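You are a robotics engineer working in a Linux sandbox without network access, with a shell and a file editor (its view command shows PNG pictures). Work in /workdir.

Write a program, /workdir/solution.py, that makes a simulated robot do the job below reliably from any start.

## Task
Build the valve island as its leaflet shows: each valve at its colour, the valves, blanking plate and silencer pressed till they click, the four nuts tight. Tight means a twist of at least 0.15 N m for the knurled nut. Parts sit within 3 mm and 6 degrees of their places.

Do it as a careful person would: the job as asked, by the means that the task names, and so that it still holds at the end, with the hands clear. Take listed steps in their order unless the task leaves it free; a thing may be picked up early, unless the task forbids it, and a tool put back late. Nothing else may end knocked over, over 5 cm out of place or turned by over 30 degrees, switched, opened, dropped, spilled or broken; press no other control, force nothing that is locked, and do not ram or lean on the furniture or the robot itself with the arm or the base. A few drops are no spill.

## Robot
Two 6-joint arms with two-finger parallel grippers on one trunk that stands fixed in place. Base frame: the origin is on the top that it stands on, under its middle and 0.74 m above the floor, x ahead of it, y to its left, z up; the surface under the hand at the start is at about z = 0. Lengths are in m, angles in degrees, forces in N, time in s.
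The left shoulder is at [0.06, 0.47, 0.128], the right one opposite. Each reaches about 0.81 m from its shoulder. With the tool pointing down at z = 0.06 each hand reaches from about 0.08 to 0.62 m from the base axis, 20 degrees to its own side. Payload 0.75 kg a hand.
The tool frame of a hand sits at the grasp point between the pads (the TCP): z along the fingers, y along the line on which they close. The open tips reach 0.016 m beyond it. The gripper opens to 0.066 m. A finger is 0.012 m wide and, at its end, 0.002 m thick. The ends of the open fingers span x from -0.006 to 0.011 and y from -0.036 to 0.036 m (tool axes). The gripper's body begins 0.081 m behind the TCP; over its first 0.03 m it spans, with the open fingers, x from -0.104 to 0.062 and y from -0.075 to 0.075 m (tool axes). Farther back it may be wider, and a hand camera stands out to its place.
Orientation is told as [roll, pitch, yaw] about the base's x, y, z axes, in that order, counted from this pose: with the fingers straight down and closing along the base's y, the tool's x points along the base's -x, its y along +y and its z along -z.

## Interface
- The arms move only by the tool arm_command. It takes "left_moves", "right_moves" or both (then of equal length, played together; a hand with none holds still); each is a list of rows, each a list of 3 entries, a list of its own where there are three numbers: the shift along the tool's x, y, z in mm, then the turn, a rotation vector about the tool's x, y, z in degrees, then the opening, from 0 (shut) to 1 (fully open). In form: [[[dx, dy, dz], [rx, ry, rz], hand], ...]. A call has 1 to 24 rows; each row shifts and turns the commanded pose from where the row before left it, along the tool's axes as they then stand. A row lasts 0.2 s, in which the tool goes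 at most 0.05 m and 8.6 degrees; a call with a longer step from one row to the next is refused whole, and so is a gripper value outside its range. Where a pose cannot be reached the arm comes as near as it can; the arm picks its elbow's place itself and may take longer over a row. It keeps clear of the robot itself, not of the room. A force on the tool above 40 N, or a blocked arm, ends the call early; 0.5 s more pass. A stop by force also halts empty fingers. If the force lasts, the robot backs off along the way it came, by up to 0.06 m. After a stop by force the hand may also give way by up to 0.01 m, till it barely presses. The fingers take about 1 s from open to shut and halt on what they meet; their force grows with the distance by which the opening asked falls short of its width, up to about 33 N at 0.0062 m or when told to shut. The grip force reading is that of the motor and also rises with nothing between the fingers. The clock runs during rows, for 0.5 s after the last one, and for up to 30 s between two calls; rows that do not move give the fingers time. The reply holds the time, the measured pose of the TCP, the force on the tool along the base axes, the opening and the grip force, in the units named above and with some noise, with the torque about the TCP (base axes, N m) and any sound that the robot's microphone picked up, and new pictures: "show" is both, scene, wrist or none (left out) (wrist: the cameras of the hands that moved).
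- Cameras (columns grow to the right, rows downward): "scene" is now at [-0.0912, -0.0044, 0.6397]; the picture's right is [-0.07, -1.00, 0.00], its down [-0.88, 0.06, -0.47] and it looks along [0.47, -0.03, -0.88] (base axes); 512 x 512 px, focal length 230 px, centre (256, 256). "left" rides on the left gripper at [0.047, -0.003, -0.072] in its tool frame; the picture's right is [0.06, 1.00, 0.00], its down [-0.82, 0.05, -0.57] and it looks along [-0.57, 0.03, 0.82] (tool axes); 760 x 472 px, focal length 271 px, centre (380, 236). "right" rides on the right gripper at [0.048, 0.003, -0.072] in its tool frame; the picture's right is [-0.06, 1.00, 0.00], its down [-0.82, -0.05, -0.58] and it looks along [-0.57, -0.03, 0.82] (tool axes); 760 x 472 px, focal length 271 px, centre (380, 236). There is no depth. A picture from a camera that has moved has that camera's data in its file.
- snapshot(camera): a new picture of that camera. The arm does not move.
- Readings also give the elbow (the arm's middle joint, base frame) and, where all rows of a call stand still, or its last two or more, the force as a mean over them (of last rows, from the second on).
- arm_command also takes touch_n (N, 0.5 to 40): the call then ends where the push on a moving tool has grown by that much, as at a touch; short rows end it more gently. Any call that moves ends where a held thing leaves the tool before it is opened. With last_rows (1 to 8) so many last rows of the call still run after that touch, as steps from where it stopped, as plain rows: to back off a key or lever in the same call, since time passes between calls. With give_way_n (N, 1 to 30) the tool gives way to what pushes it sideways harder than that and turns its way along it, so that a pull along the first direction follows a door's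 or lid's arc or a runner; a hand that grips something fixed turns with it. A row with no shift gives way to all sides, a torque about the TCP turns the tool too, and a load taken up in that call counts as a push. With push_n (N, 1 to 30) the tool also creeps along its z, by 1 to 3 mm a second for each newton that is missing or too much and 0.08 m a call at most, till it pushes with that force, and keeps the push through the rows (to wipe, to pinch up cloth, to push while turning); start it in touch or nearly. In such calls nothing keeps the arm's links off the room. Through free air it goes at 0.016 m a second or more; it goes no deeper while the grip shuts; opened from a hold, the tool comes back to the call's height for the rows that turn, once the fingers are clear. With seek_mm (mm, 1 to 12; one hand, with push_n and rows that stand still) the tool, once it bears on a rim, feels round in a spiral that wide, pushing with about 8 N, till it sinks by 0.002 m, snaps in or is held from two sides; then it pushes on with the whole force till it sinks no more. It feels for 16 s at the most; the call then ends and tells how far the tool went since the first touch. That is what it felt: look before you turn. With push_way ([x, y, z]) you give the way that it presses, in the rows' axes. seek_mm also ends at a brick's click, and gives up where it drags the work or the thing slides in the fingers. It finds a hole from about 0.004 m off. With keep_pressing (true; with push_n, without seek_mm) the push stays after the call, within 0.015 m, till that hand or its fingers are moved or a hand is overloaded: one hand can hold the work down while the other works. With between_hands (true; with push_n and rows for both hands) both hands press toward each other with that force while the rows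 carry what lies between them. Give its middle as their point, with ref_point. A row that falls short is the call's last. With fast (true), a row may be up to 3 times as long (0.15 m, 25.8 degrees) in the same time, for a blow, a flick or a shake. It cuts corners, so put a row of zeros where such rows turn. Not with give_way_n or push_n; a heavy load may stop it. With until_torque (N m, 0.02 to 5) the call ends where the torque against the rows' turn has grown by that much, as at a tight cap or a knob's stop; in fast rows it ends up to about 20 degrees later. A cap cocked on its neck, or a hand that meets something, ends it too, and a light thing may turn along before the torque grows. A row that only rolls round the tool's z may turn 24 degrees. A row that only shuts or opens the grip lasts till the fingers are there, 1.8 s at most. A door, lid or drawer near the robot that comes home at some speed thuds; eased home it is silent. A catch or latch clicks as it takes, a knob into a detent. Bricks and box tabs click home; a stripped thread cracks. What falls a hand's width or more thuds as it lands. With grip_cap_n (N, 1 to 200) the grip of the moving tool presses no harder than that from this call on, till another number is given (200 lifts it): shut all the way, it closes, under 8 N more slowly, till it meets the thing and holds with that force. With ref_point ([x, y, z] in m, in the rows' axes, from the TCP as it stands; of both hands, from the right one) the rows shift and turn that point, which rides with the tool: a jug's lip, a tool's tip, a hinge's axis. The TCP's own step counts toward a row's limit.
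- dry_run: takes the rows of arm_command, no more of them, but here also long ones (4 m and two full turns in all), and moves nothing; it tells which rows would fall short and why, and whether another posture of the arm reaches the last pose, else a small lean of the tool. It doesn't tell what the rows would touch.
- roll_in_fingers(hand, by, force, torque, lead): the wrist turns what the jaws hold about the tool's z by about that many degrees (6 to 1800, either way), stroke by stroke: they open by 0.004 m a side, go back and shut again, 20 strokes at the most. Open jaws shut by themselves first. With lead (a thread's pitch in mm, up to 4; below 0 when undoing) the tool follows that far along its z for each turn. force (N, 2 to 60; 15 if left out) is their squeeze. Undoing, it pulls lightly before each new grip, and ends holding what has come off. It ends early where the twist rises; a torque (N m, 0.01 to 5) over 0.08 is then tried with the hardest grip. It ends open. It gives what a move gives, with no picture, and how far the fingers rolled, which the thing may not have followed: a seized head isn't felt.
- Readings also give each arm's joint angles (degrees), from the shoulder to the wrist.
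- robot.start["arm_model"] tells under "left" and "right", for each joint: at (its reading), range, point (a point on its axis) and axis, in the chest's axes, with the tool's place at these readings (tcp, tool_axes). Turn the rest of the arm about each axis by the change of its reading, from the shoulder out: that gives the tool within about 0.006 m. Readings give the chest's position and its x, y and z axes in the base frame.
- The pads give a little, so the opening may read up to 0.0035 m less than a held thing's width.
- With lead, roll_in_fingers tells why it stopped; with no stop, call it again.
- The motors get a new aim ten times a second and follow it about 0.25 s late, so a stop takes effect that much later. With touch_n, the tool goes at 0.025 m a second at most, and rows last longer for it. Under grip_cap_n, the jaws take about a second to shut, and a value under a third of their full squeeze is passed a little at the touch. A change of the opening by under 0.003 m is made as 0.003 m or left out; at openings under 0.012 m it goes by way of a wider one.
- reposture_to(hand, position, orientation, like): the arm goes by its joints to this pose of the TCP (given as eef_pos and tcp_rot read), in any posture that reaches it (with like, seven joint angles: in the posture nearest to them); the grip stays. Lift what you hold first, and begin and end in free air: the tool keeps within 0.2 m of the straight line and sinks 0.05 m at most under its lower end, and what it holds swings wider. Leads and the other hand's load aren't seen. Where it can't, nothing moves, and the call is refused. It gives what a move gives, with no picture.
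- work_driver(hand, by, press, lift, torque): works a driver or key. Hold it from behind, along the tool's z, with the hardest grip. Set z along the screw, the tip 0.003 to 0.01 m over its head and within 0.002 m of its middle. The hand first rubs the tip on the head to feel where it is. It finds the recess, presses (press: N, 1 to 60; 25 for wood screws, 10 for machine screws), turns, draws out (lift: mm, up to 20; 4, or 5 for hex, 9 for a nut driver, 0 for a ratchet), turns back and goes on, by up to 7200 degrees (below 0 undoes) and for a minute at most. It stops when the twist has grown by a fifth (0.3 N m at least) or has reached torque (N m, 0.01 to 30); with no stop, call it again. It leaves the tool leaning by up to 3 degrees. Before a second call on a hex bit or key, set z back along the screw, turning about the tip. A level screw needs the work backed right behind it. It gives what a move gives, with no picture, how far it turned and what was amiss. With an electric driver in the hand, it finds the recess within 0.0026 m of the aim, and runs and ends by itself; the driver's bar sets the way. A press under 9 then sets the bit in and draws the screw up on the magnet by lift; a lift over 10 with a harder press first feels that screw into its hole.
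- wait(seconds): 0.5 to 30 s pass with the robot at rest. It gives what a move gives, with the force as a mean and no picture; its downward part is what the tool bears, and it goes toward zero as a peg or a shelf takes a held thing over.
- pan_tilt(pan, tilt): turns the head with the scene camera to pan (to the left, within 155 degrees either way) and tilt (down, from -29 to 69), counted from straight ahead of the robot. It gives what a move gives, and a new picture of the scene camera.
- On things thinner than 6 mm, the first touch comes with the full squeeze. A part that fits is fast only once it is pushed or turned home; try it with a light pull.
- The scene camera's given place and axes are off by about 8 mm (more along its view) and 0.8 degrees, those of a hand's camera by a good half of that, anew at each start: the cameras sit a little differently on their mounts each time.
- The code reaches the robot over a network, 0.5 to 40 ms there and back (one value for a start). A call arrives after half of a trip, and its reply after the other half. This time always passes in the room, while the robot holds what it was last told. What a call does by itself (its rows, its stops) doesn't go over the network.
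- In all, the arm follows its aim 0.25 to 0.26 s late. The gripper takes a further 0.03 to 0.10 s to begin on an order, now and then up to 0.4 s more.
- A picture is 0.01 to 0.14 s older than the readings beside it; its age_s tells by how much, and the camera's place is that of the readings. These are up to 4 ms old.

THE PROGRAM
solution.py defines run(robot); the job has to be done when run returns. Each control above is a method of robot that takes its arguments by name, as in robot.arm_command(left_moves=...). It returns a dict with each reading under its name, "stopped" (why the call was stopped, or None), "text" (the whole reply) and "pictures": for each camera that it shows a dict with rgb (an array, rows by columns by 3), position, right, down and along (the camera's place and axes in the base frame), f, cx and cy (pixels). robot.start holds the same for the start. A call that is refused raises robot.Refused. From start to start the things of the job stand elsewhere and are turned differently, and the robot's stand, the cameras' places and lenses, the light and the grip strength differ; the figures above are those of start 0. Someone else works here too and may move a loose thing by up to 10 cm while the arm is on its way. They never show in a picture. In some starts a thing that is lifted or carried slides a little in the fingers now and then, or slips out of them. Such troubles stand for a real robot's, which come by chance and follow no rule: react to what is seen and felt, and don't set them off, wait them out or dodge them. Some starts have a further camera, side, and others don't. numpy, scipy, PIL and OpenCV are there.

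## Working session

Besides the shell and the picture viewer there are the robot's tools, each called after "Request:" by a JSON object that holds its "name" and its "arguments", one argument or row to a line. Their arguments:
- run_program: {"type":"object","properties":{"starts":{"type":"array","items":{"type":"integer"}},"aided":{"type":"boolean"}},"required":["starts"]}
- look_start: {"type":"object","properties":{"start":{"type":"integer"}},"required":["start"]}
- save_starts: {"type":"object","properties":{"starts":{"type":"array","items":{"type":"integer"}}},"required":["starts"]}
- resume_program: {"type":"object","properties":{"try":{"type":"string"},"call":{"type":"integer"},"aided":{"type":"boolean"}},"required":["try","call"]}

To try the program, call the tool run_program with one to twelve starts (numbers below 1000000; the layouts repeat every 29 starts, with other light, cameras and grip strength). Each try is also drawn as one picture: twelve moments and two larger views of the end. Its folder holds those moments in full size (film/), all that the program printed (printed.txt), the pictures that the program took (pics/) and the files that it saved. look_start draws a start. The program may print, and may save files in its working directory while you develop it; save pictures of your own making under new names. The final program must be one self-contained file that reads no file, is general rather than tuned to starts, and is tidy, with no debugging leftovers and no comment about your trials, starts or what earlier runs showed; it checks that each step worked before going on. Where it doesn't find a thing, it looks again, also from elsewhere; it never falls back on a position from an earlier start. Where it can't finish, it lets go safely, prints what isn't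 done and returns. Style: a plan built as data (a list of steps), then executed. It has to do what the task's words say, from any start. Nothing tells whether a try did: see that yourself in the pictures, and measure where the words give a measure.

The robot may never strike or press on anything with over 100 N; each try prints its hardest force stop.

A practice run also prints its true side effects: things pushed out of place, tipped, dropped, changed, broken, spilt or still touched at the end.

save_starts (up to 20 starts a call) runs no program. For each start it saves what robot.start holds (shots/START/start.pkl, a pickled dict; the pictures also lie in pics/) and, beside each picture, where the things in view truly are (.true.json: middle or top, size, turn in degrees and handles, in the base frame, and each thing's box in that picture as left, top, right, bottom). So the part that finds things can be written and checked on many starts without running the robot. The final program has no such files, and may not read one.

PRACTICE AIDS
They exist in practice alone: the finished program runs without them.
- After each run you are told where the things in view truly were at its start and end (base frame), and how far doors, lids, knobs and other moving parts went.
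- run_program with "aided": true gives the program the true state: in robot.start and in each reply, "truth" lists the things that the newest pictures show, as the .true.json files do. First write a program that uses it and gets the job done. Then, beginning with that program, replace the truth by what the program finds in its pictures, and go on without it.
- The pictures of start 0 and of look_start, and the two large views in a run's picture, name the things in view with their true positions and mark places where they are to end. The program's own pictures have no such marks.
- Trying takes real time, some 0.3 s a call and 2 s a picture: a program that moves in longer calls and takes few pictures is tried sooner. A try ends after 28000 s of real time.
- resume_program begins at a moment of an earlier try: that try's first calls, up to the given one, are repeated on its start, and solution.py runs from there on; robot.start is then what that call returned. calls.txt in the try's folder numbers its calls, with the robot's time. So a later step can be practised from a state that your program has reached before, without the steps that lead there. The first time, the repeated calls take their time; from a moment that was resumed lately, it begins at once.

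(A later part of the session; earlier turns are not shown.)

```bash
cd /workdir && cat src/b_shapes.py src/e_room.py
```

```text
# ---------------------------------------------------------------- the shapes of the things

# A paint is the colour of a face that looks up and that of an upright one, which mirrors the mat.
MAT = np.array([70, 112, 90], np.float32)
PAINT = {
    "black": ((42, 40, 42), (20, 27, 24)), "hole": ((10, 12, 10), (10, 12, 10)),
    "silver": ((165, 165, 165), (70, 88, 78)), "steel": ((175, 175, 172), (140, 145, 140)),
    "grey": ((130, 130, 132), (85, 95, 90)), "collar": ((85, 85, 87), (55, 62, 58)),
    "white": ((215, 212, 200), (150, 160, 145)), "brass": ((200, 155, 55), (100, 90, 25)),
    "orange": ((235, 110, 55), (170, 85, 40)), "red": ((210, 45, 38), (135, 35, 28)),
    "green": ((45, 150, 62), (22, 100, 35)), "yellow": ((235, 180, 45), (160, 130, 25)),
    "blue": ((35, 105, 210), (18, 72, 135)),
}
# Eight corners, the four lower ones first; a radius makes it an upright rod; exact: its edges are fitted.
Solid = namedtuple("Solid", "corners radius paint exact")
FACES = np.array([(0, 1, 2, 3), (4, 5, 6, 7), (0, 1, 5, 4), (1, 2, 6, 5), (2, 3, 7, 6), (3, 0, 4, 7)])
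EDGES = [(4, 5), (5, 6), (6, 7), (7, 4), (0, 1), (1, 2), (2, 3), (3, 0), (0, 4), (1, 5), (2, 6), (3, 7)]


def prism(outline, z, paint, exact=True, radius=0):
    return Solid(np.array([(x, y, level) for level in z for x, y in outline], float), radius, paint, exact)


def box(x, y, z, paint, exact=True, radius=0):
    return prism([(x[0], y[0]), (x[1], y[0]), (x[1], y[1]), (x[0], y[1])], z, paint, exact, radius)


def rod(x, y, radius, z, paint, exact=True):
    return box((x - radius, x + radius), (y - radius, y + radius), z, paint, exact, radius)


def decal(level):
    """The heights of a print on a face."""
    return level, level + 0.05


def hull(solid):
    """Sixteen points that span the solid."""
    if not solid.radius:
        return np.vstack([solid.corners] * 2)
    x, y, _ = solid.corners.mean(0)
    return np.array([(x + solid.radius * math.cos(a), y + solid.radius * math.sin(a), z)
                     for z in solid.corners[[0, 4], 2] for a in np.arange(8) * math.pi / 4])


class Shape:
    """Convex solids in a thing's own frame: they can be drawn, and give points along their edges."""

    def __init__(self, solids, spacing=2.0):
        self.solids, self.spacing = solids, spacing
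        corners = np.array([s.corners for s in solids])
        self.low, self.high = corners.min(1), corners.max(1)
        self.centres = corners.mean(1)
        self.middle = (self.low.min(0) + self.high.max(0)) / 2
        self.size = self.high.max(0) - self.low.min(0)
        faces = corners[:, FACES]
        normals = unit(np.cross(faces[:, :, 2] - faces[:, :, 0], faces[:, :, 3] - faces[:, :, 1]))
        self.normals = normals * np.sign((normals * (faces.mean(2) - self.centres[:, None])).sum(2))[..., None]
        self.levels = (self.normals * faces.mean(2)).sum(2)
        self.radii = np.array([s.radius for s in solids], float)
        self.paints = np.array([PAINT[s.paint] for s in solids], np.float32)
        self.bulky = self.high[:, 2] - self.low[:, 2] > 0.5
        self.hulls = np.array([hull(s) for s, bulky in zip(solids, self.bulky) if bulky])
        self.corners = self.hulls.reshape(-1, 3)
        rows = [row for index, s in enumerate(solids) if s.exact for row in self._edges_of(index, s)]
        self.edges = np.array(rows).reshape(-1, 7)

    def _edges_of(self, index, solid):
        if solid.radius:
            count = max(8, round(2 * math.pi * solid.radius / self.spacing))
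            for z in (self.high[index, 2], self.low[index, 2])[:1 + int(self.bulky[index])]:
                for a in np.arange(count) * 2 * math.pi / count:
                    out = np.array([math.cos(a), math.sin(a), 0])
                    yield (*(np.r_[self.centres[index, :2], z] + solid.radius * out), -out[1], out[0], 0, index)
            return
        for i, j in EDGES[:12 if self.bulky[index] else 4]:
            a, b = solid.corners[[i, j]]
            count = int(norm(b - a) / self.spacing)
            for share in np.linspace(0, 1, count + 1)[1:-1]:
                yield (*(a + (b - a) * share), *unit(b - a), index)

    def outline(self, eye):
        """Rows of point, tangent and solid along all edges, with the rods' outlines as seen from the eye."""
        rows = [self.edges]
        for index in np.flatnonzero((self.radii > 0) & self.bulky):
            toward, radius = (eye - self.centres[index])[:2], self.radii[index]
            if self.solids[index].exact and norm(toward) > 1.5 * radius:
                for sign in (-1, 1):
                    a = math.atan2(toward[1], toward[0]) + sign * math.acos(radius / norm(toward))
                    x, y = self.centres[index, :2] + radius * np.array([math.cos(a), math.sin(a)])
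                    heights = np.arange(self.low[index, 2] + 1, self.high[index, 2] - 0.9, self.spacing)
                    rows += [[(x, y, z, 0, 0, 1, index)] for z in heights]
        return np.vstack(rows)

    def hit(self, eye, rays):
        """For each ray: how far along it the shape begins (inf if nowhere), the solid there and its normal."""
        toward = (rays @ self.normals.reshape(-1, 3).T).reshape(len(rays), -1, 6).astype(np.float32)
        toward[np.abs(toward) < 1e-9] = 1e-9
        reach = (self.levels - self.normals @ eye).astype(np.float32) / toward
        entries = np.where(toward < 0, reach, -np.inf)
        face = entries.argmax(2)
        enter, leave = entries.max(2), np.where(toward > 0, reach, np.inf).min(2)
        round_ = np.flatnonzero(self.radii)
        if len(round_):
            offset = eye[:2] - self.centres[round_, :2]
            a, b = (rays[:, :2] ** 2).sum(1)[:, None] + 1e-12, rays[:, :2] @ offset.T
            root = b * b - a * ((offset ** 2).sum(1) - self.radii[round_] ** 2)
            half = np.sqrt(np.maximum(root, 0))
            near = np.where(root > 0, (-b - half) / a, np.inf)
            face[:, round_] = np.where(near > enter[:, round_], 6, face[:, round_])
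            enter[:, round_] = np.maximum(enter[:, round_], near)
            leave[:, round_] = np.minimum(leave[:, round_], (-b + half) / a)
        enter[(enter >= leave) | (enter <= 0)] = np.inf
        solid = enter.argmin(1)
        every = np.arange(len(rays))
        depth, face = enter[every, solid], face[every, solid]
        normal = self.normals[solid, face % 6]
        wall = (face == 6) & np.isfinite(depth)
        normal[wall] = unit((eye + rays[wall] * depth[wall, None] - self.centres[solid[wall]]) * [1, 1, 0])
        return depth, solid, normal

    def clearance(self, points):
        """How far each point is from the boxes round the solids."""
        gaps = np.maximum(self.low[self.bulky] - points[:, None], points[:, None] - self.high[self.bulky])
        return (norm(np.maximum(gaps, 0)) + np.minimum(gaps.max(2), 0)).min(1)


TOP = 34.0  # the manifold's top above the table
STATIONS = {"red": -110, "green": -62, "yellow": -14, "blue": 34, "black": 82}
PORT = np.array([132, 8, 49.5])
PIN_HEIGHT, STEM_Y, BODY_TOP, STEM_TOP, COIL_HEIGHT = 10.0, 14.0, 32.0, 72.0, 28.0
VALVES = [f"{paint} valve" for paint in ("red", "green", "yellow", "blue")]


def manifold_shape():
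    solids = [box((-154.2, 154.2), (-41.5, 41.5), (0, TOP), "silver"),
              box((-165, -154), (-8, 8), (9, 25), "brass", False),
              rod(*PORT[:2], 9.4, (TOP, PORT[2]), "brass"), rod(*PORT[:2], 4.5, decal(PORT[2]), "hole", False)]
    for paint, x in STATIONS.items():
        solids += [box((x - 14, x + 14), (-41.5, -32.8), decal(TOP), paint),
                   box((x - 16, x + 16), (-49, -41.5), (11, 23), "collar", False)]
        solids += [rod(x - 4, y, 3, decal(TOP), "hole") for y in (-9, 0, 9)]
        solids += [rod(x + dx, y, 3, (TOP, TOP + PIN_HEIGHT), "steel", False) for dx, y in ((0, -20), (7, 20))]
    return Shape(solids, 4.0)


def valve_shape(paint):
    return Shape([box((-14.9, 14.9), (-30, 30), (0, 11.5), "black"), box((-14.9, 14.9), (-30, 30), (11.5, 31.5), "silver"),
                  box((-15.1, 15.1), (-30.1, -19.5), (13, 30.5), paint, False),
                  box((-14, 14), (-29.7, -2.6), (31.5, 41), paint), rod(0, -16.1, 3.9, decal(41.8), "brass"),
                  rod(0, STEM_Y, 4.35, (31.5, 60), "steel"), rod(0, STEM_Y, 3.9, (60, STEM_TOP), "steel")], 1.5)


def leaflet_shape(length):
    """The leaning sheet, as strips so that the boxes round them follow it."""
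    strips = [box((-210, 210), (0, 2), (low, min(low + 35, length)), "white") for low in range(0, length, 35)]
    return Shape([strip._replace(corners=apply(turn(X, -27), strip.corners)) for strip in strips], 8.0)


SHAPES = {
    "manifold": manifold_shape(),
    **{kind: valve_shape(kind.split()[0]) for kind in VALVES},
    "blanking plate": Shape([box((-14.8, 14.8), (-29.9, 29.9), (0, 19.3), "black"),
                             prism([(-8.3, -11.8), (8.3, -11.8), (0.05, -25.3), (-0.05, -25.3)], decal(20.6), "white")], 1.5),
    "silencer": Shape([rod(0, 0, 3.7, (0.5, 14.5), "collar"), rod(0, 0, 8.8, (14.5, 21.8), "collar"),
                       rod(0, 0, 8.6, (21.8, 53.3), "white")], 1.5),
    "coil": Shape([box((-13.9, 13.9), (-13.9, 13.9), (0, COIL_HEIGHT), "black"),
                   rod(0, 0, 5.05, decal(COIL_HEIGHT), "hole"), rod(0, 0, 5.05, decal(-0.05), "hole"),
                   box((-8.3, 8.3), (13.9, 25.7), (5, 24.5), "grey"), rod(0, 19.9, 2.8, decal(25.5), "orange")], 1.5),
    "nut": Shape([rod(0, 0, 11.25, (3.5, 13.9), "brass"), rod(0, 0, 8, (0, 3.5), "brass", False),
                  rod(0, 0, 4.1, decal(14), "hole"), rod(0, 0, 4.1, decal(-0.05), "hole")], 1.0),
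    "holder": Shape([box((-25, 25), (-22.4, 22.4), (0, 18), "black"), rod(0, 0, 4.6, decal(18), "hole")]),
    "leaflet": leaflet_shape(297), "leaflet's foot": leaflet_shape(70),
}
FEET = [((-15, 0), 75), ((60, 470), 130), ((60, -470), 130)]  # where the robot stands on the mat
ROUND = ("nut", "silencer")
# For each kind of loose thing, the directions in its own frame that may point up: the usual ones, the others.
UPS = {
    **{kind: ([Z, X, -X], [Y, -Y, np.array([0, 35, -40])]) for kind in VALVES},
    "blanking plate": ([Z], [-Z, X, -X, Y, -Y]), "coil": ([Z], [-Z, X, -X, Y]),
    "silencer": ([Y], [-Z]), "nut": ([Z], [-Z, Y]), "holder": ([Z], []),
}


def resting(kind, up):
    """The pose in which the thing lies on the table with that side up and its middle over the origin."""
    shape, axis = SHAPES[kind], np.cross(up, Z)
    turned = turn(unit(axis) if norm(axis) > 1e-6 else X, angle(up, Z))
    middle = apply(turned, shape.middle)
    return pose([-middle[0], -middle[1], -apply(turned, shape.corners)[:, 2].min()]) @ turned


@functools.cache
def island_shape(mounted):
    """The manifold with the parts of these steps on it."""
    parts = [solid._replace(corners=solid.corners + step.seat) for step in mounted for solid in SHAPES[step.kind].solids]
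    return Shape(SHAPES["manifold"].solids + parts, 4.0)


def fingers_shape(gap):
    """The two fingers in the tool's frame: a wedge each, and its bulky root."""
    solids = []
    for s in (-1, 1):
        y = s * gap / 2
        wedge = [(18.8, y + s * 3.8, -39.4), (-20.5, y + s * 3.5, -39.4), (-20.5, y + s * 20.5, -39.4),
                 (18.8, y + s * 20.8, -39.4), (7.3, y - s * 0.6, 15.5), (-2.8, y - s * 0.6, 15.9),
                 (-2.8, y + s * 0.4, 15.9), (7.3, y + s * 0.4, 15.5)]
        solids += [Solid(np.array(wedge), 0, "black", True),
                   box((-30, 29), sorted((y + s * 2.5, y + s * 25)), (-70, -38), "black", False)]
    return Shape(solids, 1.5)


# ---------------------------------------------------------------- keeping clear of things

FIXTURES = Shape([box((-125, 10), (-28, 28), (0, 700), "black"), rod(-20, 0, 50, (0, 25), "grey"),
                  *(box((-150, 160), (y - 100, y + 100), (0, 60), "black") for y in (-470, 470)),
                  *(rod(60, y, 75, (0, 170), "black") for y in (-470, 470)),
                  box((630, 800), (-800, 800), (0, 90), "grey"), box((730, 800), (-800, 800), (0, 800), "white")])
CRUISE = 90  # longer moves keep above this height, which no loose thing reaches


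@functools.cache
def hand_balls(gap):
    """Rows of x, y, z and radius in the tool's frame that cover the hand."""
    rows = [(x, y, -100, 22) for x in (-15, 15) for y in (-56, -28, 0, 28, 56)]
    rows += [(47, 0, -80, 18), (-80, 0, -108, 30), (-50, 0, -110, 20)]
    rows += [(0, 0, z, 48) for z in (-145, -180, -215)]
    for s in (-1, 1):
        rows += [(x, s * (gap / 2 + 14), z, 16) for x in (-15, 15) for z in (-50, -70)]
        for z in (15.5, 9, 1, -8, -18, -28, -38):
            up = (15.7 - z) / 55
            rows += [(x, s * (gap / 2 + y), z, 0) for x in np.linspace(-3 - 17.5 * up, 7.5 + 11.5 * up, 3)
                     for y in (4 * up, 2 + 19 * up)]
    return np.array(rows)


def arm_balls(arm, joints, gap, held=None):
    """The same in the base frame, with the forearm and with a body that rides in the tool's frame."""
    tool, elbow, wrist = chain(arm.shoulder, joints)
    own = hand_balls(round(gap))
    if held:
        own = np.vstack([own, np.c_[apply(held.pose, held.shape.corners), np.zeros(len(held.shape.corners))]])
    forearm = np.c_[np.linspace(elbow, wrist, 6), np.full(6, 42)]
    return np.vstack([np.c_[apply(tool, own[:, :3]), own[:, 3]], forearm])


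def clearance(balls, bodies, table=0.0):
    """The least distance from the balls to the bodies and to the table, which counts as that much lower."""
    centres, radii = balls[:, :3], balls[:, 3]
    least = (centres[:, 2] - radii).min() + table
    for shape, where in bodies:
        local = (centres - where[:3, 3]) @ where[:3, :3]
        near = norm(np.maximum(np.abs(local - shape.middle) - shape.size / 2, 0)) - radii < least
        if near.any():
            least = min(least, (shape.clearance(local[near]) - radii[near]).min())
    return least


def route(arm, goal, bodies, held=None, margin=20.0):
    """Joint angles to pass through on the way to the goal, the way as low and short as is clear; else None."""
    def room(path):
        return clearance(np.vstack([arm_balls(arm, joints, arm.opening, held) for joints in path]), bodies)

    def leg_is_clear(a, b):
        path = steps(a, b, 12.0)
        ends = min(room([a]), room([b]))
        return room(path) >= min(margin, 0.8 * ends, ends - 1)

    def drawn_in(joints, height):
        out = rotation(Z * joints[0])
        inner = backward(arm.shoulder, arm.shoulder @ pose(out @ [280, 0, height - 128], out @ FINGERS_DOWN))
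        return np.r_[inner[:5], joints[5]]

    start = arm.joints
    far = norm((arm.tool - forward(arm.shoulder, goal))[:2, 3]) > 70
    lifts = [max(far * CRUISE - clearance(arm_balls(arm, end, arm.opening, held), []), 0) for end in (start, goal)]
    ways = [[arm.raised(end, lift + more) for end, lift in zip((start, goal), lifts) if lift + more]
            for more in (0, 40, 80, 130)]
    ways += [[arm.raised(start, height), drawn_in(start, level), drawn_in(goal, level), arm.raised(goal, height)]
             for level in (200, 290) for height in (50, 0, 110)]
    for way in ways:
        path = [start, *way, goal]
        if all(room([joints]) >= min(margin, room([start]), room([goal])) for joints in way) \
                and all(leg_is_clear(a, b) for a, b in zip(path, path[1:])):
            return path[1:]
    return None


def tool_axes(yaw, lean=0.0, toward=0.0):
    """Fingers down and turned by yaw, then leant so that they point toward that heading."""
    return (turn(Z, toward) @ turn(Y, -lean) @ turn(Z, yaw - toward))[:3, :3] @ FINGERS_DOWN


def viewing(point, axes, distance):
    """The pose of the tool whose camera sees the point from that far, ahead of the fingers."""
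    return pose(point - axes @ (np.array([47, 0, -72]) + distance * unit(np.array([-0.2, 0, 1]))), axes)
```

```bash
cd /workdir && cat src/c_vision.py
```

```text
# ---------------------------------------------------------------- seeing

Body = namedtuple("Body", "shape pose")
Edges = namedtuple("Edges", "points tangents change")  # in a body's own frame
Fit = namedtuple("Fit", "pose quality count sharpness")


class View:
    """A picture with its camera's pose. The fingers, if they show, hide what lies behind them."""

    def __init__(self, picture, camera, fingers=None):
        self.rgb, self.f = picture["rgb"], picture["f"]
        self.centre = np.array([picture["cx"], picture["cy"]]) - 0.5
        self.camera, self.hiding = camera, [fingers] if fingers else []

    @property
    def eye(self):
        return self.camera[:3, 3]

    def pixels(self, points):
        local = apply(inverse(self.camera), points)
        return local[..., :2] / np.maximum(local[..., 2:], 1) * self.f + self.centre

    def rays(self, pixels):
        flat = (np.asarray(pixels, float) - self.centre) / self.f
        return np.concatenate([flat, np.ones_like(flat[..., :1])], -1) @ self.camera[:3, :3].T

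    def at_height(self, pixels, z):
        rays = self.rays(pixels)
        return self.eye + rays * ((z - self.eye[2]) / np.minimum(rays[..., 2:], -1e-3))

    def looks_down_on(self, point):
        return angle(self.eye - point, Z) < 48

    def shows(self, pixels, margin=2):
        return ((pixels > margin) & (pixels < np.array(self.rgb.shape[1::-1]) - 1 - margin)).all(-1)

    def cover(self, bodies, margin=0):
        """The part of the picture that the bodies take up, with a margin in pixels."""
        mask = np.zeros(self.rgb.shape[:2], np.uint8)
        for shape, where in bodies:
            for corners in apply(where, shape.hulls):
                ahead = (corners - self.eye) @ self.camera[:3, 2] > 5
                if ahead.sum() > 2:
                    outline = np.clip(self.pixels(corners[ahead]), -5000, 5000).round().astype(np.int32)
                    cv2.fillConvexPoly(mask, cv2.convexHull(outline), 1)
        return cv2.dilate(mask, np.ones((2 * margin + 1, 2 * margin + 1)))

    def covers(self, bodies, pixels, margin=0):
        return cv2.remap(self.cover(bodies, margin), pixels.astype(np.float32), None, cv2.INTER_NEAREST) > 0

    def colours(self, pixels, blur=0.0):
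        image = self.rgb.astype(np.float32)
        if blur > 0.4:
            image = cv2.GaussianBlur(image, (0, 0), blur)
        return cv2.remap(image, pixels.astype(np.float32), None, cv2.INTER_CUBIC, borderMode=cv2.BORDER_REPLICATE)


def told_camera(picture):
    axes = Rotation.from_matrix(np.array([picture["right"], picture["down"], picture["along"]]).T).as_matrix()
    return pose(np.array(picture["position"]) * 1000, axes)


def draw(bodies, eye, rays):
    """For each ray: the body that it meets first (-1 for the mat), the solid in it, and the colour there."""
    nearest = np.full(len(rays), np.inf)
    body, solid, colour = np.full(len(rays), -1), np.zeros(len(rays), int), np.tile(MAT, (len(rays), 1))
    for index, (shape, where) in enumerate(bodies):
        origin, local = apply(inverse(where), eye), rays @ where[:3, :3]
        near = np.flatnonzero(norm(np.cross(shape.middle - origin, unit(local))) < norm(shape.size) / 2)
        if len(near):
            depth, solids, normals = shape.hit(origin, local[near])
            first = depth < nearest[near]
            near, solids = near[first], solids[first]
            up = np.clip(normals[first] @ where[2, :3], 0, 1)[:, None]
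            nearest[near], body[near], solid[near] = depth[first], index, solids
            colour[near] = shape.paints[solids, 0] * up + shape.paints[solids, 1] * (1 - up)
    return body, solid, colour


def contrast(rgb):
    """Brightness and two hues, each counted from the mat's."""
    def measures(colour):
        total = colour.sum(-1) + 30
        return np.stack([np.log(total), 2.5 * (colour[..., 0] - colour[..., 1]) / total,
                         2.5 * (colour[..., 2] - colour[..., 1]) / total], -1)
    return np.clip(measures(np.maximum(rgb, 0)) - measures(MAT), -1.2, 1.2).astype(np.float32)


def mat_colour(colours):
    """The mat's colour among these: the commonest of the greenish ones."""
    share = colours[:, 1] / np.maximum(colours[:, [0, 2]].mean(1) + 5, 1)
    greenish = colours[(share > 1.08) & (share < 2.2) & (colours[:, 1] > 30)]
    return np.maximum(np.median(greenish if len(greenish) > 20 else colours, 0), 5)


def search(view, shape, poses, radius, others=(), cells=36, rim=3, weights=(1, 1, 1)):
    """Slides a drawing of the shape in each pose over the table; gives (likeness, pose), the best first."""
    middle = np.mean([apply(p, shape.middle) for p in poses], 0)
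    distance = norm(middle - view.eye)
    step = max(norm(shape.size) / cells, 0.7 * distance / view.f)
    corners = np.vstack([apply(p, shape.corners) for p in poses]) - view.eye
    cast = view.eye + corners * (middle[2] - view.eye[2]) / np.minimum(corners[:, 2:], -1)
    inner, slide = min(math.ceil(np.abs(cast - middle).max() / step) + rim, 2 * cells), math.ceil(radius / step)
    ticks = np.arange(-inner - slide, inner + slide + 1) * step
    grid = middle + ticks[None, :, None] * X + ticks[:, None, None] * Y
    pixels, rays = view.pixels(grid), grid - view.eye
    zoom = step * view.f / distance
    colours = view.colours(pixels, 0.4 * zoom)
    clear = view.shows(pixels) & ~view.covers(view.hiding, pixels, 4)
    if clear.sum() < 100:
        return [(0.0, poses[0])]
    seen = contrast(colours * MAT / mat_colour(colours[clear])) * np.float32(weights)
    clear &= ~view.covers(others, pixels, 1)
    seen *= clear[..., None]
    energy, results = (seen ** 2).sum(2), []
    patch = rays[slide:-slide, slide:-slide]
    for where in poses:
        body, _, colour = draw([Body(shape, where)], view.eye, patch.reshape(-1, 3))
        drawn = contrast(cv2.GaussianBlur(colour.reshape(patch.shape), (0, 0), max(0.6, 0.7 / zoom))) * np.float32(weights)
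        mask = cv2.dilate((body == 0).reshape(patch.shape[:2]).astype(np.float32), np.ones((2 * rim + 1,) * 2))
        own = (drawn ** 2).sum(2)
        shown = cv2.matchTemplate(clear.astype(np.float32), own, cv2.TM_CCORR)
        around = cv2.matchTemplate(energy, mask, cv2.TM_CCORR)
        spread = np.maximum(around, 0.2 * own.sum()) * (0.7 * np.maximum(shown, 0) + 0.3 * own.sum())
        likeness = cv2.matchTemplate(seen, drawn, cv2.TM_CCORR) / np.sqrt(spread + 1e-6)
        _, best, _, (column, row) = cv2.minMaxLoc(likeness)
        results.append((best, pose([(column - slide) * step, (row - slide) * step, 0]) @ where))
    return sorted(results, key=lambda result: -result[0])


def visible_edges(view, body, others, faint=False):
    """The body's edges that show: points, tangents, and the change of colour to expect across them."""
    shape, where = body
    rows = shape.outline(apply(inverse(where), view.eye))
    pixels = view.pixels(apply(where, rows[:, :3]))
    lengthwise = view.pixels(apply(where, rows[:, :3] + rows[:, 3:6])) - pixels
    keep = view.shows(pixels, 6) & (norm(lengthwise) > 0.3 * view.f / norm(apply(where, rows[:, :3]) - view.eye))
    rows, pixels = rows[keep], pixels[keep]
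    across = crosswise(view, where, Edges(rows[:, :3], rows[:, 3:6], None))
    rays = view.rays(np.vstack([pixels + offset * across for offset in (-1.2, 1.2, -3.5, 3.5)]))
    met, solid, colour = (a.reshape(4, len(pixels), *a.shape[1:]) for a in draw([body, *others, *view.hiding], view.eye, rays))
    change = colour[1] - colour[0]
    keep = ((met[:2] == 0) & (solid[:2] == rows[:, 6])).any(0) & (met < 1).all(0)
    if not faint:
        keep &= norm(change) > 0.3 * ((colour[0] + colour[1]).mean(1) / 2 + 25)
        keep &= norm(colour[2] - colour[0]) + norm(colour[3] - colour[1]) < 0.8 * norm(change)
    return Edges(rows[keep, :3], rows[keep, 3:6], change[keep])


def trace(view, body):
    """The body's edges just where this picture shows them, so that the least slip tells in a later one."""
    edges = visible_edges(view, body, [], faint=True)
    edges = edges._replace(change=0 * edges.change)
    if not len(edges.points):
        return edges
    points, across = apply(body.pose, edges.points), crosswise(view, body.pose, edges)
    pixels, depths = view.pixels(points), (points - view.eye) @ view.camera[:3, 2:3]
    offsets, strength = nearest_edges(view, pixels, across, edges.change, 2)
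    points = apply(inverse(body.pose), view.eye + depths * view.rays(pixels + offsets[:, None] * across))
    return Edges(*(column[strength > 0.2] for column in edges._replace(points=points)))


def fit(view, body, looseness, ranges, others=(), axes=np.eye(3), traced=None):
    """Moves the body till its edges, or the traced ones, lie on the picture's; ranges: how far off to look for them.

    looseness: how far it may be off along and about the axes, in mm and degrees.
    The result holds the pose, the share of edge points that were found, their number, and
    the matrix that weighs an error of that pose in its own frame.
    """
    frame = pose(apply(body.pose, body.shape.middle), axes)
    prior = np.diag(1 / np.r_[looseness[:3], np.radians(looseness[3:])] ** 2)
    six, where = np.zeros(6), body.pose
    for reach in ranges:
        edges = traced or visible_edges(view, Body(body.shape, where), others)
        if len(edges.points) < 12:
            return Fit(body.pose, 0.0, 0, np.zeros((6, 6)))
        pixels, across = view.pixels(apply(where, edges.points)), crosswise(view, where, edges)
        offsets, strength = nearest_edges(view, pixels, across, edges.change, reach)
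        targets, points = pixels + offsets[:, None] * across, apply(inverse(frame) @ body.pose, edges.points)

        def misses(values):
            return ((view.pixels(apply(frame @ as_pose(values), points)) - targets) * across).sum(1)

        for width in np.array([1.0, 0.5, 0.25, 0.2]) * reach:
            miss = misses(six)
            slopes = np.array([(misses(six + nudge) - miss) * 1e4 for nudge in np.eye(6) * 1e-4]).T
            weights = strength / (1 + (miss / width) ** 2) ** 2
            normal = slopes.T @ (slopes * weights[:, None])
            six = six - np.linalg.solve(normal + prior, slopes.T @ (weights * miss) + prior @ six)
        where = frame @ as_pose(six) @ inverse(frame) @ body.pose
    found = (np.abs(misses(six)) < 1.0) & (strength > (0.12 if traced else 0.25))
    carry = np.array([as_six(inverse(frame) @ where @ as_pose(nudge) @ inverse(where) @ frame) * 1e4
                      for nudge in np.eye(6) * 1e-4]).T
    return Fit(where, found.mean(), int(found.sum()), carry.T @ normal @ carry)


def sweep(view, where, edges, frame, shifts, axis, turns):
    """The pose, after one of these shifts and turns in the frame, at which the edges lie best on the picture's."""
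    edges = Edges(*(column[::2] for column in edges))
    if len(edges.points) < 6:
        return where
    across = 1.5 * crosswise(view, where, edges)
    turned = np.array([frame @ turn(axis, degrees) @ inverse(frame) @ where for degrees in turns])
    shifts = np.asarray(shifts) @ frame[:3, :3].T
    pixels = view.pixels(np.array([apply(each, edges.points) for each in turned])[:, None] + shifts[:, None])
    before, after = (view.colours((pixels + side * across).reshape(-1, len(across), 2), 1.2) for side in (-1, 1))
    rise = after - before
    clarity = np.minimum(norm(rise) / ((before + after).mean(2) / 2 + 25), 0.5) * ((rise * edges.change).sum(2) >= 0)
    best_turn, best_shift = divmod(clarity.sum(1).argmax(), len(shifts))
    return pose(shifts[best_shift]) @ turned[best_turn]


def crosswise(view, where, edges):
    """The directions in the picture that cross the edges of a body in that pose."""
    here, ahead = (view.pixels(apply(where, edges.points + share * edges.tangents)) for share in (0, 0.1))
    return unit(ahead - here) @ np.array([[0, 1], [-1, 0]])


def nearest_edges(view, pixels, across, change, reach):
    """How far across from each pixel the picture changes colour in the way expected, and how clearly."""
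    steps = np.arange(-reach - 1.5, reach + 1.6, 0.5)
    colours = view.colours(pixels[:, None] + steps[None, :, None] * across[:, None], 0.7 if reach < 6 else 1.0)
    rise = colours[:, 4:] - colours[:, :-4]
    level = (colours[:, 4:] + colours[:, :-4]).mean(2) / 2 + 25
    size = norm(rise) * ((rise * change[:, None]).sum(2) >= 0)
    offsets = steps[3:-3]
    peak = (size[:, 1:-1] >= size[:, :-2]) & (size[:, 1:-1] > size[:, 2:])
    clarity = np.minimum(size / level, 0.5)[:, 1:-1] * 2 * peak
    best = (clarity * np.exp(-0.5 * (offsets / (0.7 * reach)) ** 2)).argmax(1)
    every = np.arange(len(pixels))
    before, top, after = size[every, best], size[every, best + 1], size[every, best + 2]
    fine = np.clip(0.25 * (after - before) / np.maximum(2 * top - before - after, 1e-3), -0.25, 0.25)
    return offsets[best] + fine, clarity[every, best]


def patches(view, known, reach):
    """Places on the mat, within reach of the camera, where it shows something other than the known bodies."""
    grid = np.stack([*np.meshgrid(np.arange(-40, 640, 2.0), np.arange(-660, 660, 2.0)), np.full((660, 340), 10.0)], -1)
    pixels = view.pixels(grid)
    usable = (view.shows(pixels) & (norm(grid - view.eye) < reach) & ((grid - view.eye) @ view.camera[:3, 2] > 10)
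              & ~view.covers(list(known) + view.hiding, pixels, round(8 * view.f / view.eye[2])))
    for foot, radius in FEET:
        usable &= norm(grid[..., :2] - foot) > radius
    if usable.sum() < 500:
        return []
    colours = np.clip(view.colours(pixels, 0.7), 0, 255)
    mat = mat_colour(colours[usable])
    green = opened(usable & (norm(contrast(colours * MAT / mat)[..., 1:]) < 0.17), 9)
    if not green.any():
        return []
    usable &= cv2.fillConvexPoly(np.zeros_like(green), cv2.convexHull(cv2.findNonZero(green)), 1) > 0
    filled = np.where(usable[..., None], colours, mat)
    around = cv2.medianBlur(filled.astype(np.uint8), 75) + np.float32(1)
    odd = usable & (norm(contrast(filled * MAT / around) * [0.45, 1, 1]) > 0.24)
    odd = opened(cv2.morphologyEx(odd.astype(np.uint8), cv2.MORPH_CLOSE, np.ones((5, 5))), 5)
    count, labels, stats, _ = cv2.connectedComponentsWithStats(odd)
    depth = cv2.distanceTransform(odd, cv2.DIST_L2, 3)
    return [grid.reshape(-1, 3)[(depth * (labels == label)).argmax()] * [1, 1, 0]
            for label in sorted(range(1, count), key=lambda label: -stats[label, 4]) if stats[label, 4] > 50]


def opened(mask, width):
    """The mask without what is narrower than that."""
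    return cv2.morphologyEx(mask.astype(np.uint8), cv2.MORPH_OPEN, np.ones((width, width)))


def visibility(view, body, others):
    """The share of the body that the picture shows."""
    corners = body.shape.corners
    points = apply(body.pose, corners + 0.1 * (np.repeat(body.shape.hulls.mean(1), 16, 0) - corners))
    first = draw([body, *others, *view.hiding], view.eye, points - view.eye)[0]
    return np.mean(view.shows(view.pixels(points)) & ((points - view.eye) @ view.camera[:3, 2] > 10) & (first == 0))


def evidence(view, body, others):
    """For each square millimetre of the body that shows: how much more like its paint it is than like the mat."""
    pixels = np.clip(view.pixels(apply(body.pose, body.shape.corners)), 0, view.rgb.shape[1::-1])
    step = view.f / norm(apply(body.pose, body.shape.middle) - view.eye)
    ticks = [np.arange(low - 12 * step, high + 12 * step, step) for low, high in zip(pixels.min(0), pixels.max(0))]
    grid = np.stack(np.meshgrid(*ticks), -1)
    met, _, paints = draw([body, *others, *view.hiding], view.eye, view.rays(grid).reshape(-1, 3))
    shown, colours = view.shows(grid).ravel(), view.colours(grid, 0.7).reshape(-1, 3)
    own, bare = shown & (met == 0), shown & (met < 0)
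    if not own.any() or not bare.any():
        return np.zeros(1)
    seen, drawn = contrast(colours[own] * MAT / mat_colour(colours[bare])), contrast(paints[own])
    light, hue, paint_hue = seen[:, 0], seen[:, 1:], 0.75 * drawn[:, 1:]
    shadow_hue = np.clip(hue, 0.25 * np.minimum(light, 0)[:, None], 0)
    from_mat = (norm(hue - shadow_hue) / 0.07) ** 2 + (light / np.where(light > 0, 0.35, 0.7)) ** 2
    from_paint = (norm(hue - paint_hue) / (0.12 + 0.3 * norm(paint_hue))) ** 2 + ((light - drawn[:, 0]) / 0.6) ** 2
    return np.exp(-from_paint / 2) - np.exp(-from_mat / 2)


Match = namedtuple("Match", "likeness kind pose")


def recognise(view, place, others, unusual):
    """The kinds and resting poses that are most like what the picture shows near the place, the best first."""
    rough, weights = [], (0.4 if view.hiding else 1, 1, 1)
    for kind in UPS:
        for up in UPS[kind][0] + UPS[kind][1] * unusual:
            yaws = [0] if kind in ROUND and abs(up[2]) == 1 else range(0, 360, 30)
            poses = [pose(place) @ turn(Z, yaw) @ resting(kind, up) for yaw in yaws]
            rough += [Match(likeness, kind, where)
                      for likeness, where in search(view, SHAPES[kind], poses, 32, others, 22, 3, weights)[:2]]
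    fine = []
    for _, kind, where in sorted(rough, key=lambda match: -match.likeness)[:5]:
        about = pose(apply(where, SHAPES[kind].middle))
        poses = [about @ turn(Z, yaw) @ inverse(about) @ where for yaw in range(-15, 16, 5)]
        likeness, where = search(view, SHAPES[kind], poses, 8, others, 44, 5, weights)[0]
        fine.append(Match(likeness, kind, where))
    return sorted(fine, key=lambda match: -match.likeness)
```

```bash
cd /workdir && cat src/f_cell.py src/g_grips.py
```

```text
# ---------------------------------------------------------------- the cell: what is where

class Thing:
    """A loose part. Its quality tells how well its edges fitted the last near picture; 0 before there was one."""

    def __init__(self, kind, where, quality=0.0):
        self.kind, self.pose, self.quality = kind, where, quality

    @property
    def middle(self):
        return apply(self.pose, SHAPES[self.kind].middle)

    @property
    def body(self):
        return Body(SHAPES[self.kind], self.pose)

    @property
    def lies_oddly(self):
        usual = [abs(up[2]) for up in UPS[self.kind][0]] == [0]
        return abs(self.pose[2, 2]) > 0.5 if usual else all(angle(self.pose[2, :3], up) > 30 for up in UPS[self.kind][0])

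    def lookalikes(self):
        """Things that take up nearly the same room."""
        if self.kind in VALVES:
            return [Thing(kind, self.pose) for kind in VALVES if kind != self.kind]
        flip = pose(Z * SHAPES[self.kind].size[2]) @ turn(Y, 180)
        turns = {"coil": [turn(Z, 90), turn(Z, 180), turn(Z, 270), flip], "nut": [flip],
                 "blanking plate": [turn(Z, 180), flip]}.get(self.kind, [])
        things = [Thing(self.kind, self.pose @ each) for each in turns]
        return [thing for thing in things if apply(thing.pose, thing.body.shape.corners)[:, 2].min() > -4]


def level(where):
    """The pose flat on the table that is nearest to this one."""
    return pose(where[:3, 3] * [1, 1, 0]) @ turn(Z, heading(where[:3, 0]))


class Cell:
    """The two arms, and what is known of the things on the table."""

    def __init__(self, robot):
        self.robot = robot
        self.arms = [Arm(robot, side) for side in SHOULDER]
        self.manifold = pose([270, -40, 0])
        self.leaflet = pose([400, -50, 0]) @ turn(Z, -90)
        self.mounted, self.loose, self.faults, self.looks = [], [], [], []
        self.held, self.mishaps, self.last_place = None, 0, self.manifold[:3, 3]
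        self.head_error = np.eye(4)

    @property
    def island(self):
        return Body(island_shape(tuple(self.mounted)), self.manifold)

    def surroundings(self):
        return [Body(FIXTURES, np.eye(4)), Body(SHAPES["leaflet"], self.leaflet)]

    def bodies(self, but=None):
        return [*self.surroundings(), self.island] + [t.body for t in self.loose if t is not but]

    def go(self, arm, joints, margin=20.0):
        """Moves through free air, with the other arm parked."""
        for other in self.arms:
            if other is not arm:
                self.park(other)
        self.travel(arm, joints, margin)

    def travel(self, arm, joints, margin=20.0):
        path = route(arm, joints, self.bodies(), self.held and self.held.body, margin)
        if path is None:
            raise Trouble("no clear way")
        stopped = arm.follow(path)["stopped"]
        if stopped:
            raise Trouble(f"the {arm.side} arm was stopped: {stopped}")

    def park(self, arm):
        home = arm.reach(arm.shoulder @ pose([230, 0, 140], FINGERS_DOWN))
        if np.abs(arm.joints - home).max() > 0.15:
            self.travel(arm, home)

    def overview(self):
        """A picture of the head's camera with both arms out of the way."""
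        for arm in self.arms:
            self.park(arm)
        picture = self.robot.snapshot(camera="scene")["pictures"]["scene"]
        return View(picture, self.head_error @ told_camera(picture))

    def find_manifold(self, view):
        shape = self.island.shape
        poses = [pose([270, -40, 0]) @ turn(Z, yaw) for yaw in range(0, 360, 10)]
        rough = search(view, shape, poses, 280, self.surroundings()[:1], cells=40)[0][1]
        poses = [rough @ turn(Z, yaw + flip) for yaw in (-5, 0, 5) for flip in (0, 180)]
        likeness, where = search(view, shape, poses, 25, cells=100)[0]
        if likeness < 0.6:
            raise Trouble("the manifold is not in sight")
        self.manifold = level(fit(view, Body(shape, where), [8, 8, 0.1, 0.1, 0.1, 3], (3, 2, 2)).pose)

    def find_leaflet(self, view):
        poses = [pose([430, -60, 0]) @ turn(Z, yaw) for yaw in range(-120, -59, 3)]
        self.leaflet = search(view, SHAPES["leaflet's foot"], poses, 190, [self.island], cells=70, rim=6)[0][1]

    def sight_manifold(self, view, yaws, radius):
        """The manifold as it seems to stand in a picture whose camera's pose is only roughly known."""
        shape = self.island.shape
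        fits = []
        for _, where in search(view, shape, [self.manifold @ turn(Z, yaw) for yaw in yaws], radius, cells=80)[:3]:
            fits.append(fit(view, Body(shape, where), [15, 15, 15, 5, 5, 5], (14, 10, 7, 5, 3, 2)))
            if fits[-1].quality > 0.8:
                break
        return max(fits, key=lambda result: result.quality)

    def gauge_postures(self, arm, count):
        """Postures as unlike each other as can be, from which the arm's camera sees the manifold."""
        random, bodies, postures = np.random.default_rng(1), self.bodies(), []
        for _ in range(1500):
            point = apply(self.manifold, [random.uniform(-110, 110), 0, TOP])
            axes = tool_axes(random.uniform(0, 360), random.uniform(0, 35), random.uniform(0, 360))
            tool = viewing(point, axes, random.uniform(205, 260))
            joints = arm.reach(tool)
            if joints is not None and tool[2, 3] > 140 and clearance(arm_balls(arm, joints, FULL_GAP), bodies) > 55:
                postures.append(joints)
            if len(postures) == 120:
                break
        chosen = sorted(postures, key=lambda joints: norm(joints - arm.joints))[:1]
        while postures and len(chosen) < count:
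            chosen.append(max(postures, key=lambda q: norm((q - np.array(chosen)) * [1, 1, 1, 1.5, 1.5, 0.5]).min()))
        return chosen[:1] + sorted(chosen[1:], key=lambda joints: joints[5])

    def measure_arms(self):
        """Finds each arm's joint offsets and camera mount from pictures of the manifold."""
        sightings = []
        for arm in self.arms:
            own = []
            for joints in self.gauge_postures(arm, 10):
                try:
                    self.go(arm, joints, 45)
                except Trouble:
                    continue
                view = arm.view()
                yaws = [yaw + flip for yaw in range(-12, 13, 4) for flip in (0, 180)[:1 if own or sightings else 2]]
                seen = self.sight_manifold(view, yaws if len(own) < 2 else (-3, 0, 3), 55)
                log("gauge", arm.side, np.degrees(joints).round(), round(seen.quality, 2), seen.count)
                if seen.quality > 0.75 and seen.count > 100:
                    if angle(seen.pose[:3, 0], self.manifold[:3, 0]) > 90:
                        self.manifold = self.manifold @ turn(Z, 180)
                    own.append(Sighting(arm, arm.read, inverse(view.camera) @ seen.pose, seen.sharpness))
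                    self.manifold, _ = calibrate(self.arms, sightings + own, self.manifold)
            if len(own) < 6:
                raise Trouble(f"the {arm.side} camera saw too little of the manifold")
            sightings += own
        self.manifold, misses = calibrate(self.arms, sightings, self.manifold)
        log("misses", misses.round(1), [(np.degrees(a.offsets).round(2), a.mount[:3, 3].round(1)) for a in self.arms])
        if np.percentile(misses, 80) > 6:
            raise Trouble("the pictures of the manifold don't agree")

    def correct_head(self, view):
        """Corrects the pose of the head's camera by the manifold, whose place the arms have measured."""
        shape = self.island.shape
        rough = search(view, shape, [self.manifold @ turn(Z, yaw) for yaw in (-2, 0, 2)], 40, cells=100)[0][1]
        seen = fit(view, Body(shape, rough), [8, 8, 8, 0.1, 0.1, 3], (3, 2, 2))
        if seen.quality > 0.6:
            shift = self.manifold @ inverse(seen.pose)
            self.head_error, view.camera = shift @ self.head_error, shift @ view.camera

    def survey(self, view):
        """Takes stock of the loose things anew from a picture of the head's camera."""
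        self.loose = []
        self.discover(view, 1100, self.spot)

    def discover(self, view, reach, examine):
        """Adds the things that the picture shows and that aren't known yet."""
        tried = []
        for _ in range(3):
            places = [p for p in patches(view, self.bodies(), reach) if all(norm(p - t) > 15 for t in tried)]
            for place in places:
                tried.append(place)
                if clearance(np.array([[*place[:2], 10, 0]]), [t.body for t in self.loose]) > 2:
                    examine(view, place)
            if not places:
                break

    def spot(self, view, place):
        """Adds the thing at that place in a far picture."""
        others = self.bodies()
        for unusual in (False, True)[:1 + bool(self.mishaps)]:
            match = recognise(view, place, others, unusual)[0]
            thing = Thing(match.kind, match.pose)
            if match.likeness > 0.68 and visibility(view, thing.body, others) > 0.6:
                return self.loose.append(thing)

    def identify(self, view, place, guesses=()):
        """Adds the thing at that place in a near picture, if the picture looks down on it steeply enough."""
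        def weigh(thing):
            self.sharpen(view, thing, 10 if thing in guesses else 4)
            gain = evidence(view, thing.body, others)
            sure = thing.quality > 0.48 and gain.mean() > 0.1
            return sure, math.log(max(gain.sum(), 1)) + thing.quality - 0.2 * thing.lies_oddly

        if not view.looks_down_on(place):
            return
        others = self.bodies()
        things = [Thing(match.kind, match.pose) for match in recognise(view, place, others, bool(self.mishaps))]
        weights = {thing: weigh(thing) for thing in [*things, *guesses] if visibility(view, thing.body, others) > 0.6}
        if weights:
            weights.update({thing: weigh(thing) for thing in max(weights, key=weights.get).lookalikes()})
            thing = max(weights, key=weights.get)
            log("   identify", place.round(), thing.kind, thing.middle.round(), np.round(weights[thing], 2), round(thing.quality, 2))
            if weights[thing][0]:
                self.loose.append(thing)

    def sharpen(self, view, thing, radius):
        """Fits the edges of a loose thing, within that radius of where it is thought to be, to a near picture."""
        others = self.bodies(but=thing)
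        turns = [0] if len(equivalents(thing.kind, thing.pose)) > 1 else range(-9, 10, 3)
        edges = visible_edges(view, thing.body, others)
        where = sweep(view, thing.pose, edges, pose(thing.middle), lattice(radius, 1, X, Y), Z, turns)
        seen = fit(view, Body(thing.body.shape, where), [2, 2, 0.5, 0.5, 0.5, 4], (5, 3, 2), others)
        thing.quality = seen.quality
        if seen.quality > 0.4:
            thing.pose = seen.pose

    def notice(self, view, point, radius=95):
        """Brings up to date what is known of the loose things round a point, from a hand's picture."""
        for thing in sorted(self.loose, key=lambda t: norm(t.middle - point)):
            if norm(thing.middle - point) < radius and visibility(view, thing.body, self.bodies(but=thing)) > 0.8:
                before = thing.quality
                if before:
                    self.sharpen(view, thing, 6)
                if thing.quality < max(0.5, before - 0.2):
                    thing.quality = 0
                    if view.looks_down_on(thing.middle * [1, 1, 0]):
                        self.loose.remove(thing)
                        self.identify(view, thing.middle * [1, 1, 0], [thing])
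        self.discover(view, 330, self.identify)

    def inspect(self, point, arms):
        """Looks at what lies round a point from as steeply above as one of these arms can, from a new side each time."""
        point, bodies, choices = point * [1, 1, 0], self.bodies(), []
        for arm, yaw, lean, distance in itertools.product(arms, range(0, 360, 30), (0, 15, 30, 45, 55), (205, 245)):
            tool = viewing(point, tool_axes(yaw, lean, heading(point - arm.shoulder[:3, 3])), distance)
            joints, eye = arm.reach(tool), (tool @ arm.mount)[:3, 3]
            if joints is not None:
                stale = sum(norm(eye - earlier) < 45 and norm(point - aim) < 20 for earlier, aim in self.looks)
                cost = angle(eye - point, Z) + distance / 4 + 4 * norm(joints - arm.joints) + 25 * stale
                choices.append((cost, arm, joints, eye))
        for _, arm, joints, eye in sorted(choices, key=lambda choice: choice[0]):
            if clearance(arm_balls(arm, joints, FULL_GAP), bodies) > 25:
                self.looks.append((eye, point))
                arm.opening = FULL_GAP
                self.go(arm, joints)
                return self.notice(arm.view(), point)
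        raise Trouble("no hand can look at the place")
# ---------------------------------------------------------------- choosing grips

PAD, TIPS = np.array([0, 0, 11.5]), np.array([2.2, 0, 15.7])  # in the tool's frame: where the fingers hold, and end
TAKING_LEAN, PUTTING_LEAN = 47, 68  # how far the hand may lean to take a thing from the table, and to put it down
# For each kind: where the fingertips may hold it, the direction in which they close, its width there,
# what that hold costs beside the best, and whether it is steady enough for mounting.
HOLDS = {
    **{kind: [((0, 0, 22), X, 30, 0, True), ((0, STEM_Y, 48), Y, 9, 3, False), ((0, 0, 20), Y, 60, 6, False)]
       for kind in VALVES},
    "blanking plate": [((0, 0, 11), X, 30, 0, True), ((0, 0, 10), Z, 20, 3, False), ((0, 0, 10), Y, 60, 6, True)],
    "coil": [((0, 0, 16), X, 28, 0, True), ((0, 6, 15), Y, 40, 3, False), ((0, -8, 14), Z, 28, 4, False)],
    "silencer": [((0, 0, 36), X, 18, 0, True)],
    "nut": [((0, 0, 9.5), X, 23, 0, True)],
}
Grip = namedtuple("Grip", "number pose width cost steady")  # the pose is the tool's, in the thing's frame
Way = namedtuple("Way", "cost arm grip start stop")  # poses of the thing; no stop where it goes to its seat


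@functools.cache
def grips(kind):
    result = []
    for point, closing, width, cost, steady in HOLDS[kind]:
        first = np.roll(closing, 1)
        for y, degrees in itertools.product((closing, -closing), range(0, 360, 15)):
            z = apply(turn(closing, degrees), first)
            axes = np.array([np.cross(y, z), y, z]).T
            tool, balls = pose(point - axes @ PAD, axes), hand_balls(min(width + 10, FULL_GAP))
            if (SHAPES[kind].clearance(apply(tool, balls[:, :3])) - balls[:, 3]).min() > 1:
                result.append(Grip(len(result), tool, width, cost, steady))
    return result


def equivalents(kind, where):
    """The poses that can't be told from this one."""
    if kind not in ROUND:
        return [where]
    if abs(where[2, 2]) > 0.9:
        return [where @ turn(Z, yaw) for yaw in range(0, 360, 20)]
    x = unit(np.cross(Z, where[:3, 2]))
    return [pose(where[:3, 3], np.array([x, np.cross(where[:3, 2], x), where[:3, 2]]).T)]


def nearest_equivalent(kind, where, like):
    """The pose that can't be told from this one and is turned most nearly as the other is."""
    if kind not in ROUND:
        return where
    return where @ turn(Z, heading(where[:3, :3].T @ like[:3, 0]))


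def strain(arm, tools, lift=25.0, most_lean=PUTTING_LEAN):
    """What it costs the arm to take each of these poses and one a little higher: inf where it can't."""
    lean = np.degrees(np.arccos(np.clip(-tools[..., 2, 2], -1, 1)))
    room = np.minimum(slack(backward(arm.shoulder, tools)), slack(backward(arm.shoulder, pose(Z * lift) @ tools)))
    usable = (room > 0) & (lean < most_lean) & (np.abs(tools[..., 2, 1]) < 0.25)
    hemmed = np.maximum(235 - norm((tools @ [0, 0, -60, 1] - arm.shoulder[:, 3])[..., :2]), 0) / 8
    failed = sum(6 * (norm((tools - tool)[..., :3, 3]) < 40) * (norm((tools - tool)[..., :3, :3]).max(-1) < 0.3)
                 for tool in arm.failures)
    return np.where(usable, (lean / 25) ** 2 + lean / 15 + np.maximum(12 - room, 0) / 4 + hemmed + failed, np.inf)


def room_for(arm, tool, opening, bodies):
    """How near the hand comes to anything at this pose and on its last stretch to it."""
    joints = [backward(arm.shoulder, tool @ pose(-Z * back)) for back in (0, 15, 35)]
    balls = [arm_balls(arm, q, opening) for q in joints if not np.isnan(q).any()]
    return clearance(np.vstack(balls), bodies, table=1.0) if balls else -1


def best_opening(arm, tool, width, bodies):
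    """The widest opening up to 12 mm a side that keeps clear of the bodies, or None."""
    for spare, needed in ((24, 4), (16, 3), (10, 2), (6, 1.5)):
        opening = min(width + spare, FULL_GAP)
        if room_for(arm, tool, opening, bodies) > needed:
            return opening
    return None


def ways_to_hold(arms, kind, poses, bodies, lift=25.0, lean=TAKING_LEAN):
    """For each arm and grip that work at one of these poses of a thing: the cost and the cheapest such pose."""
    ways, options = {}, grips(kind)
    tools = np.array(poses)[:, None] @ np.array([grip.pose for grip in options])
    for arm in arms:
        costs = strain(arm, tools, lift, lean)
        for number, grip in enumerate(options):
            for index in np.argsort(costs[:, number])[:8]:
                if np.isinf(costs[index, number]):
                    break
                opening = best_opening(arm, tools[index, number], grip.width, bodies)
                if opening:
                    tight = (min(grip.width + 24, FULL_GAP) - opening) / 12
                    ways[arm, number] = costs[index, number] + grip.cost + tight, poses[index]
                    break
    return ways


def free_spots(kind, bodies):
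    """Places in front of the robot where the thing can be put down with room round it."""
    spots = np.array([(x, y, 10.0) for x in range(70, 460, 25) for y in range(-350, 351, 25)])
    distance = np.min([shape.clearance(apply(inverse(where), spots)) for shape, where in bodies], 0)
    need = norm(SHAPES[kind].size[:2]) / 2 + 12
    return spots[distance > need] * [1, 1, 0], np.maximum(need + 30 - distance[distance > need], 0) / 15


def stopover(kind, starts, ends, ups, toward, bodies):
    """The cheapest way to put the thing down with one of these sides up, where one of the ends can take it."""
    options = grips(kind)
    spots, cramped = free_spots(kind, bodies)
    rests = np.array([turn(Z, yaw) @ resting(kind, up) for up in ups for yaw in range(0, 360, 20)])
    poses = np.array([pose(spot) for spot in spots])[:, None] @ rests
    begin = next(iter(starts.values()))[1][:3, 3]
    detour = (norm(spots - begin) + 0.7 * norm(spots - toward)) / 150 + cramped

    def cheapest(ways, lean):
        keys = [key for key in sorted(ways, key=lambda key: ways[key][0])
                if (rests @ options[key[1]].pose)[:, 2, 2].min() < -math.cos(math.radians(lean))][:24]
        costs = [strain(arm, poses @ options[number].pose, 25, lean) + ways[arm, number][0] for arm, number in keys]
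        return keys, np.array(costs).reshape(len(keys), *poses.shape[:2])

    def first_clear(keys, costs, where):
        for index in np.argsort(costs)[:6]:
            arm, number = keys[index]
            opening = min(options[number].width + 16, FULL_GAP)
            if np.isfinite(costs[index]) and room_for(arm, where @ options[number].pose, opening, bodies) > 3:
                return keys[index]
        return None

    (put_keys, put), (take_keys, take) = cheapest(starts, PUTTING_LEAN), cheapest(ends, TAKING_LEAN)
    if not put_keys or (ends and not take_keys):
        return None
    total = put.min(0) + (take.min(0) if ends else 0) + detour[:, None]
    for flat in np.argsort(total, None)[:600]:
        i, j = np.unravel_index(flat, total.shape)
        if np.isinf(total[i, j]):
            break
        key = first_clear(put_keys, put[:, i, j], poses[i, j])
        if key and (not ends or first_clear(take_keys, take[:, i, j], poses[i, j])):
            return Way(total[i, j], key[0], options[key[1]], starts[key][1], poses[i, j])
    return None
```

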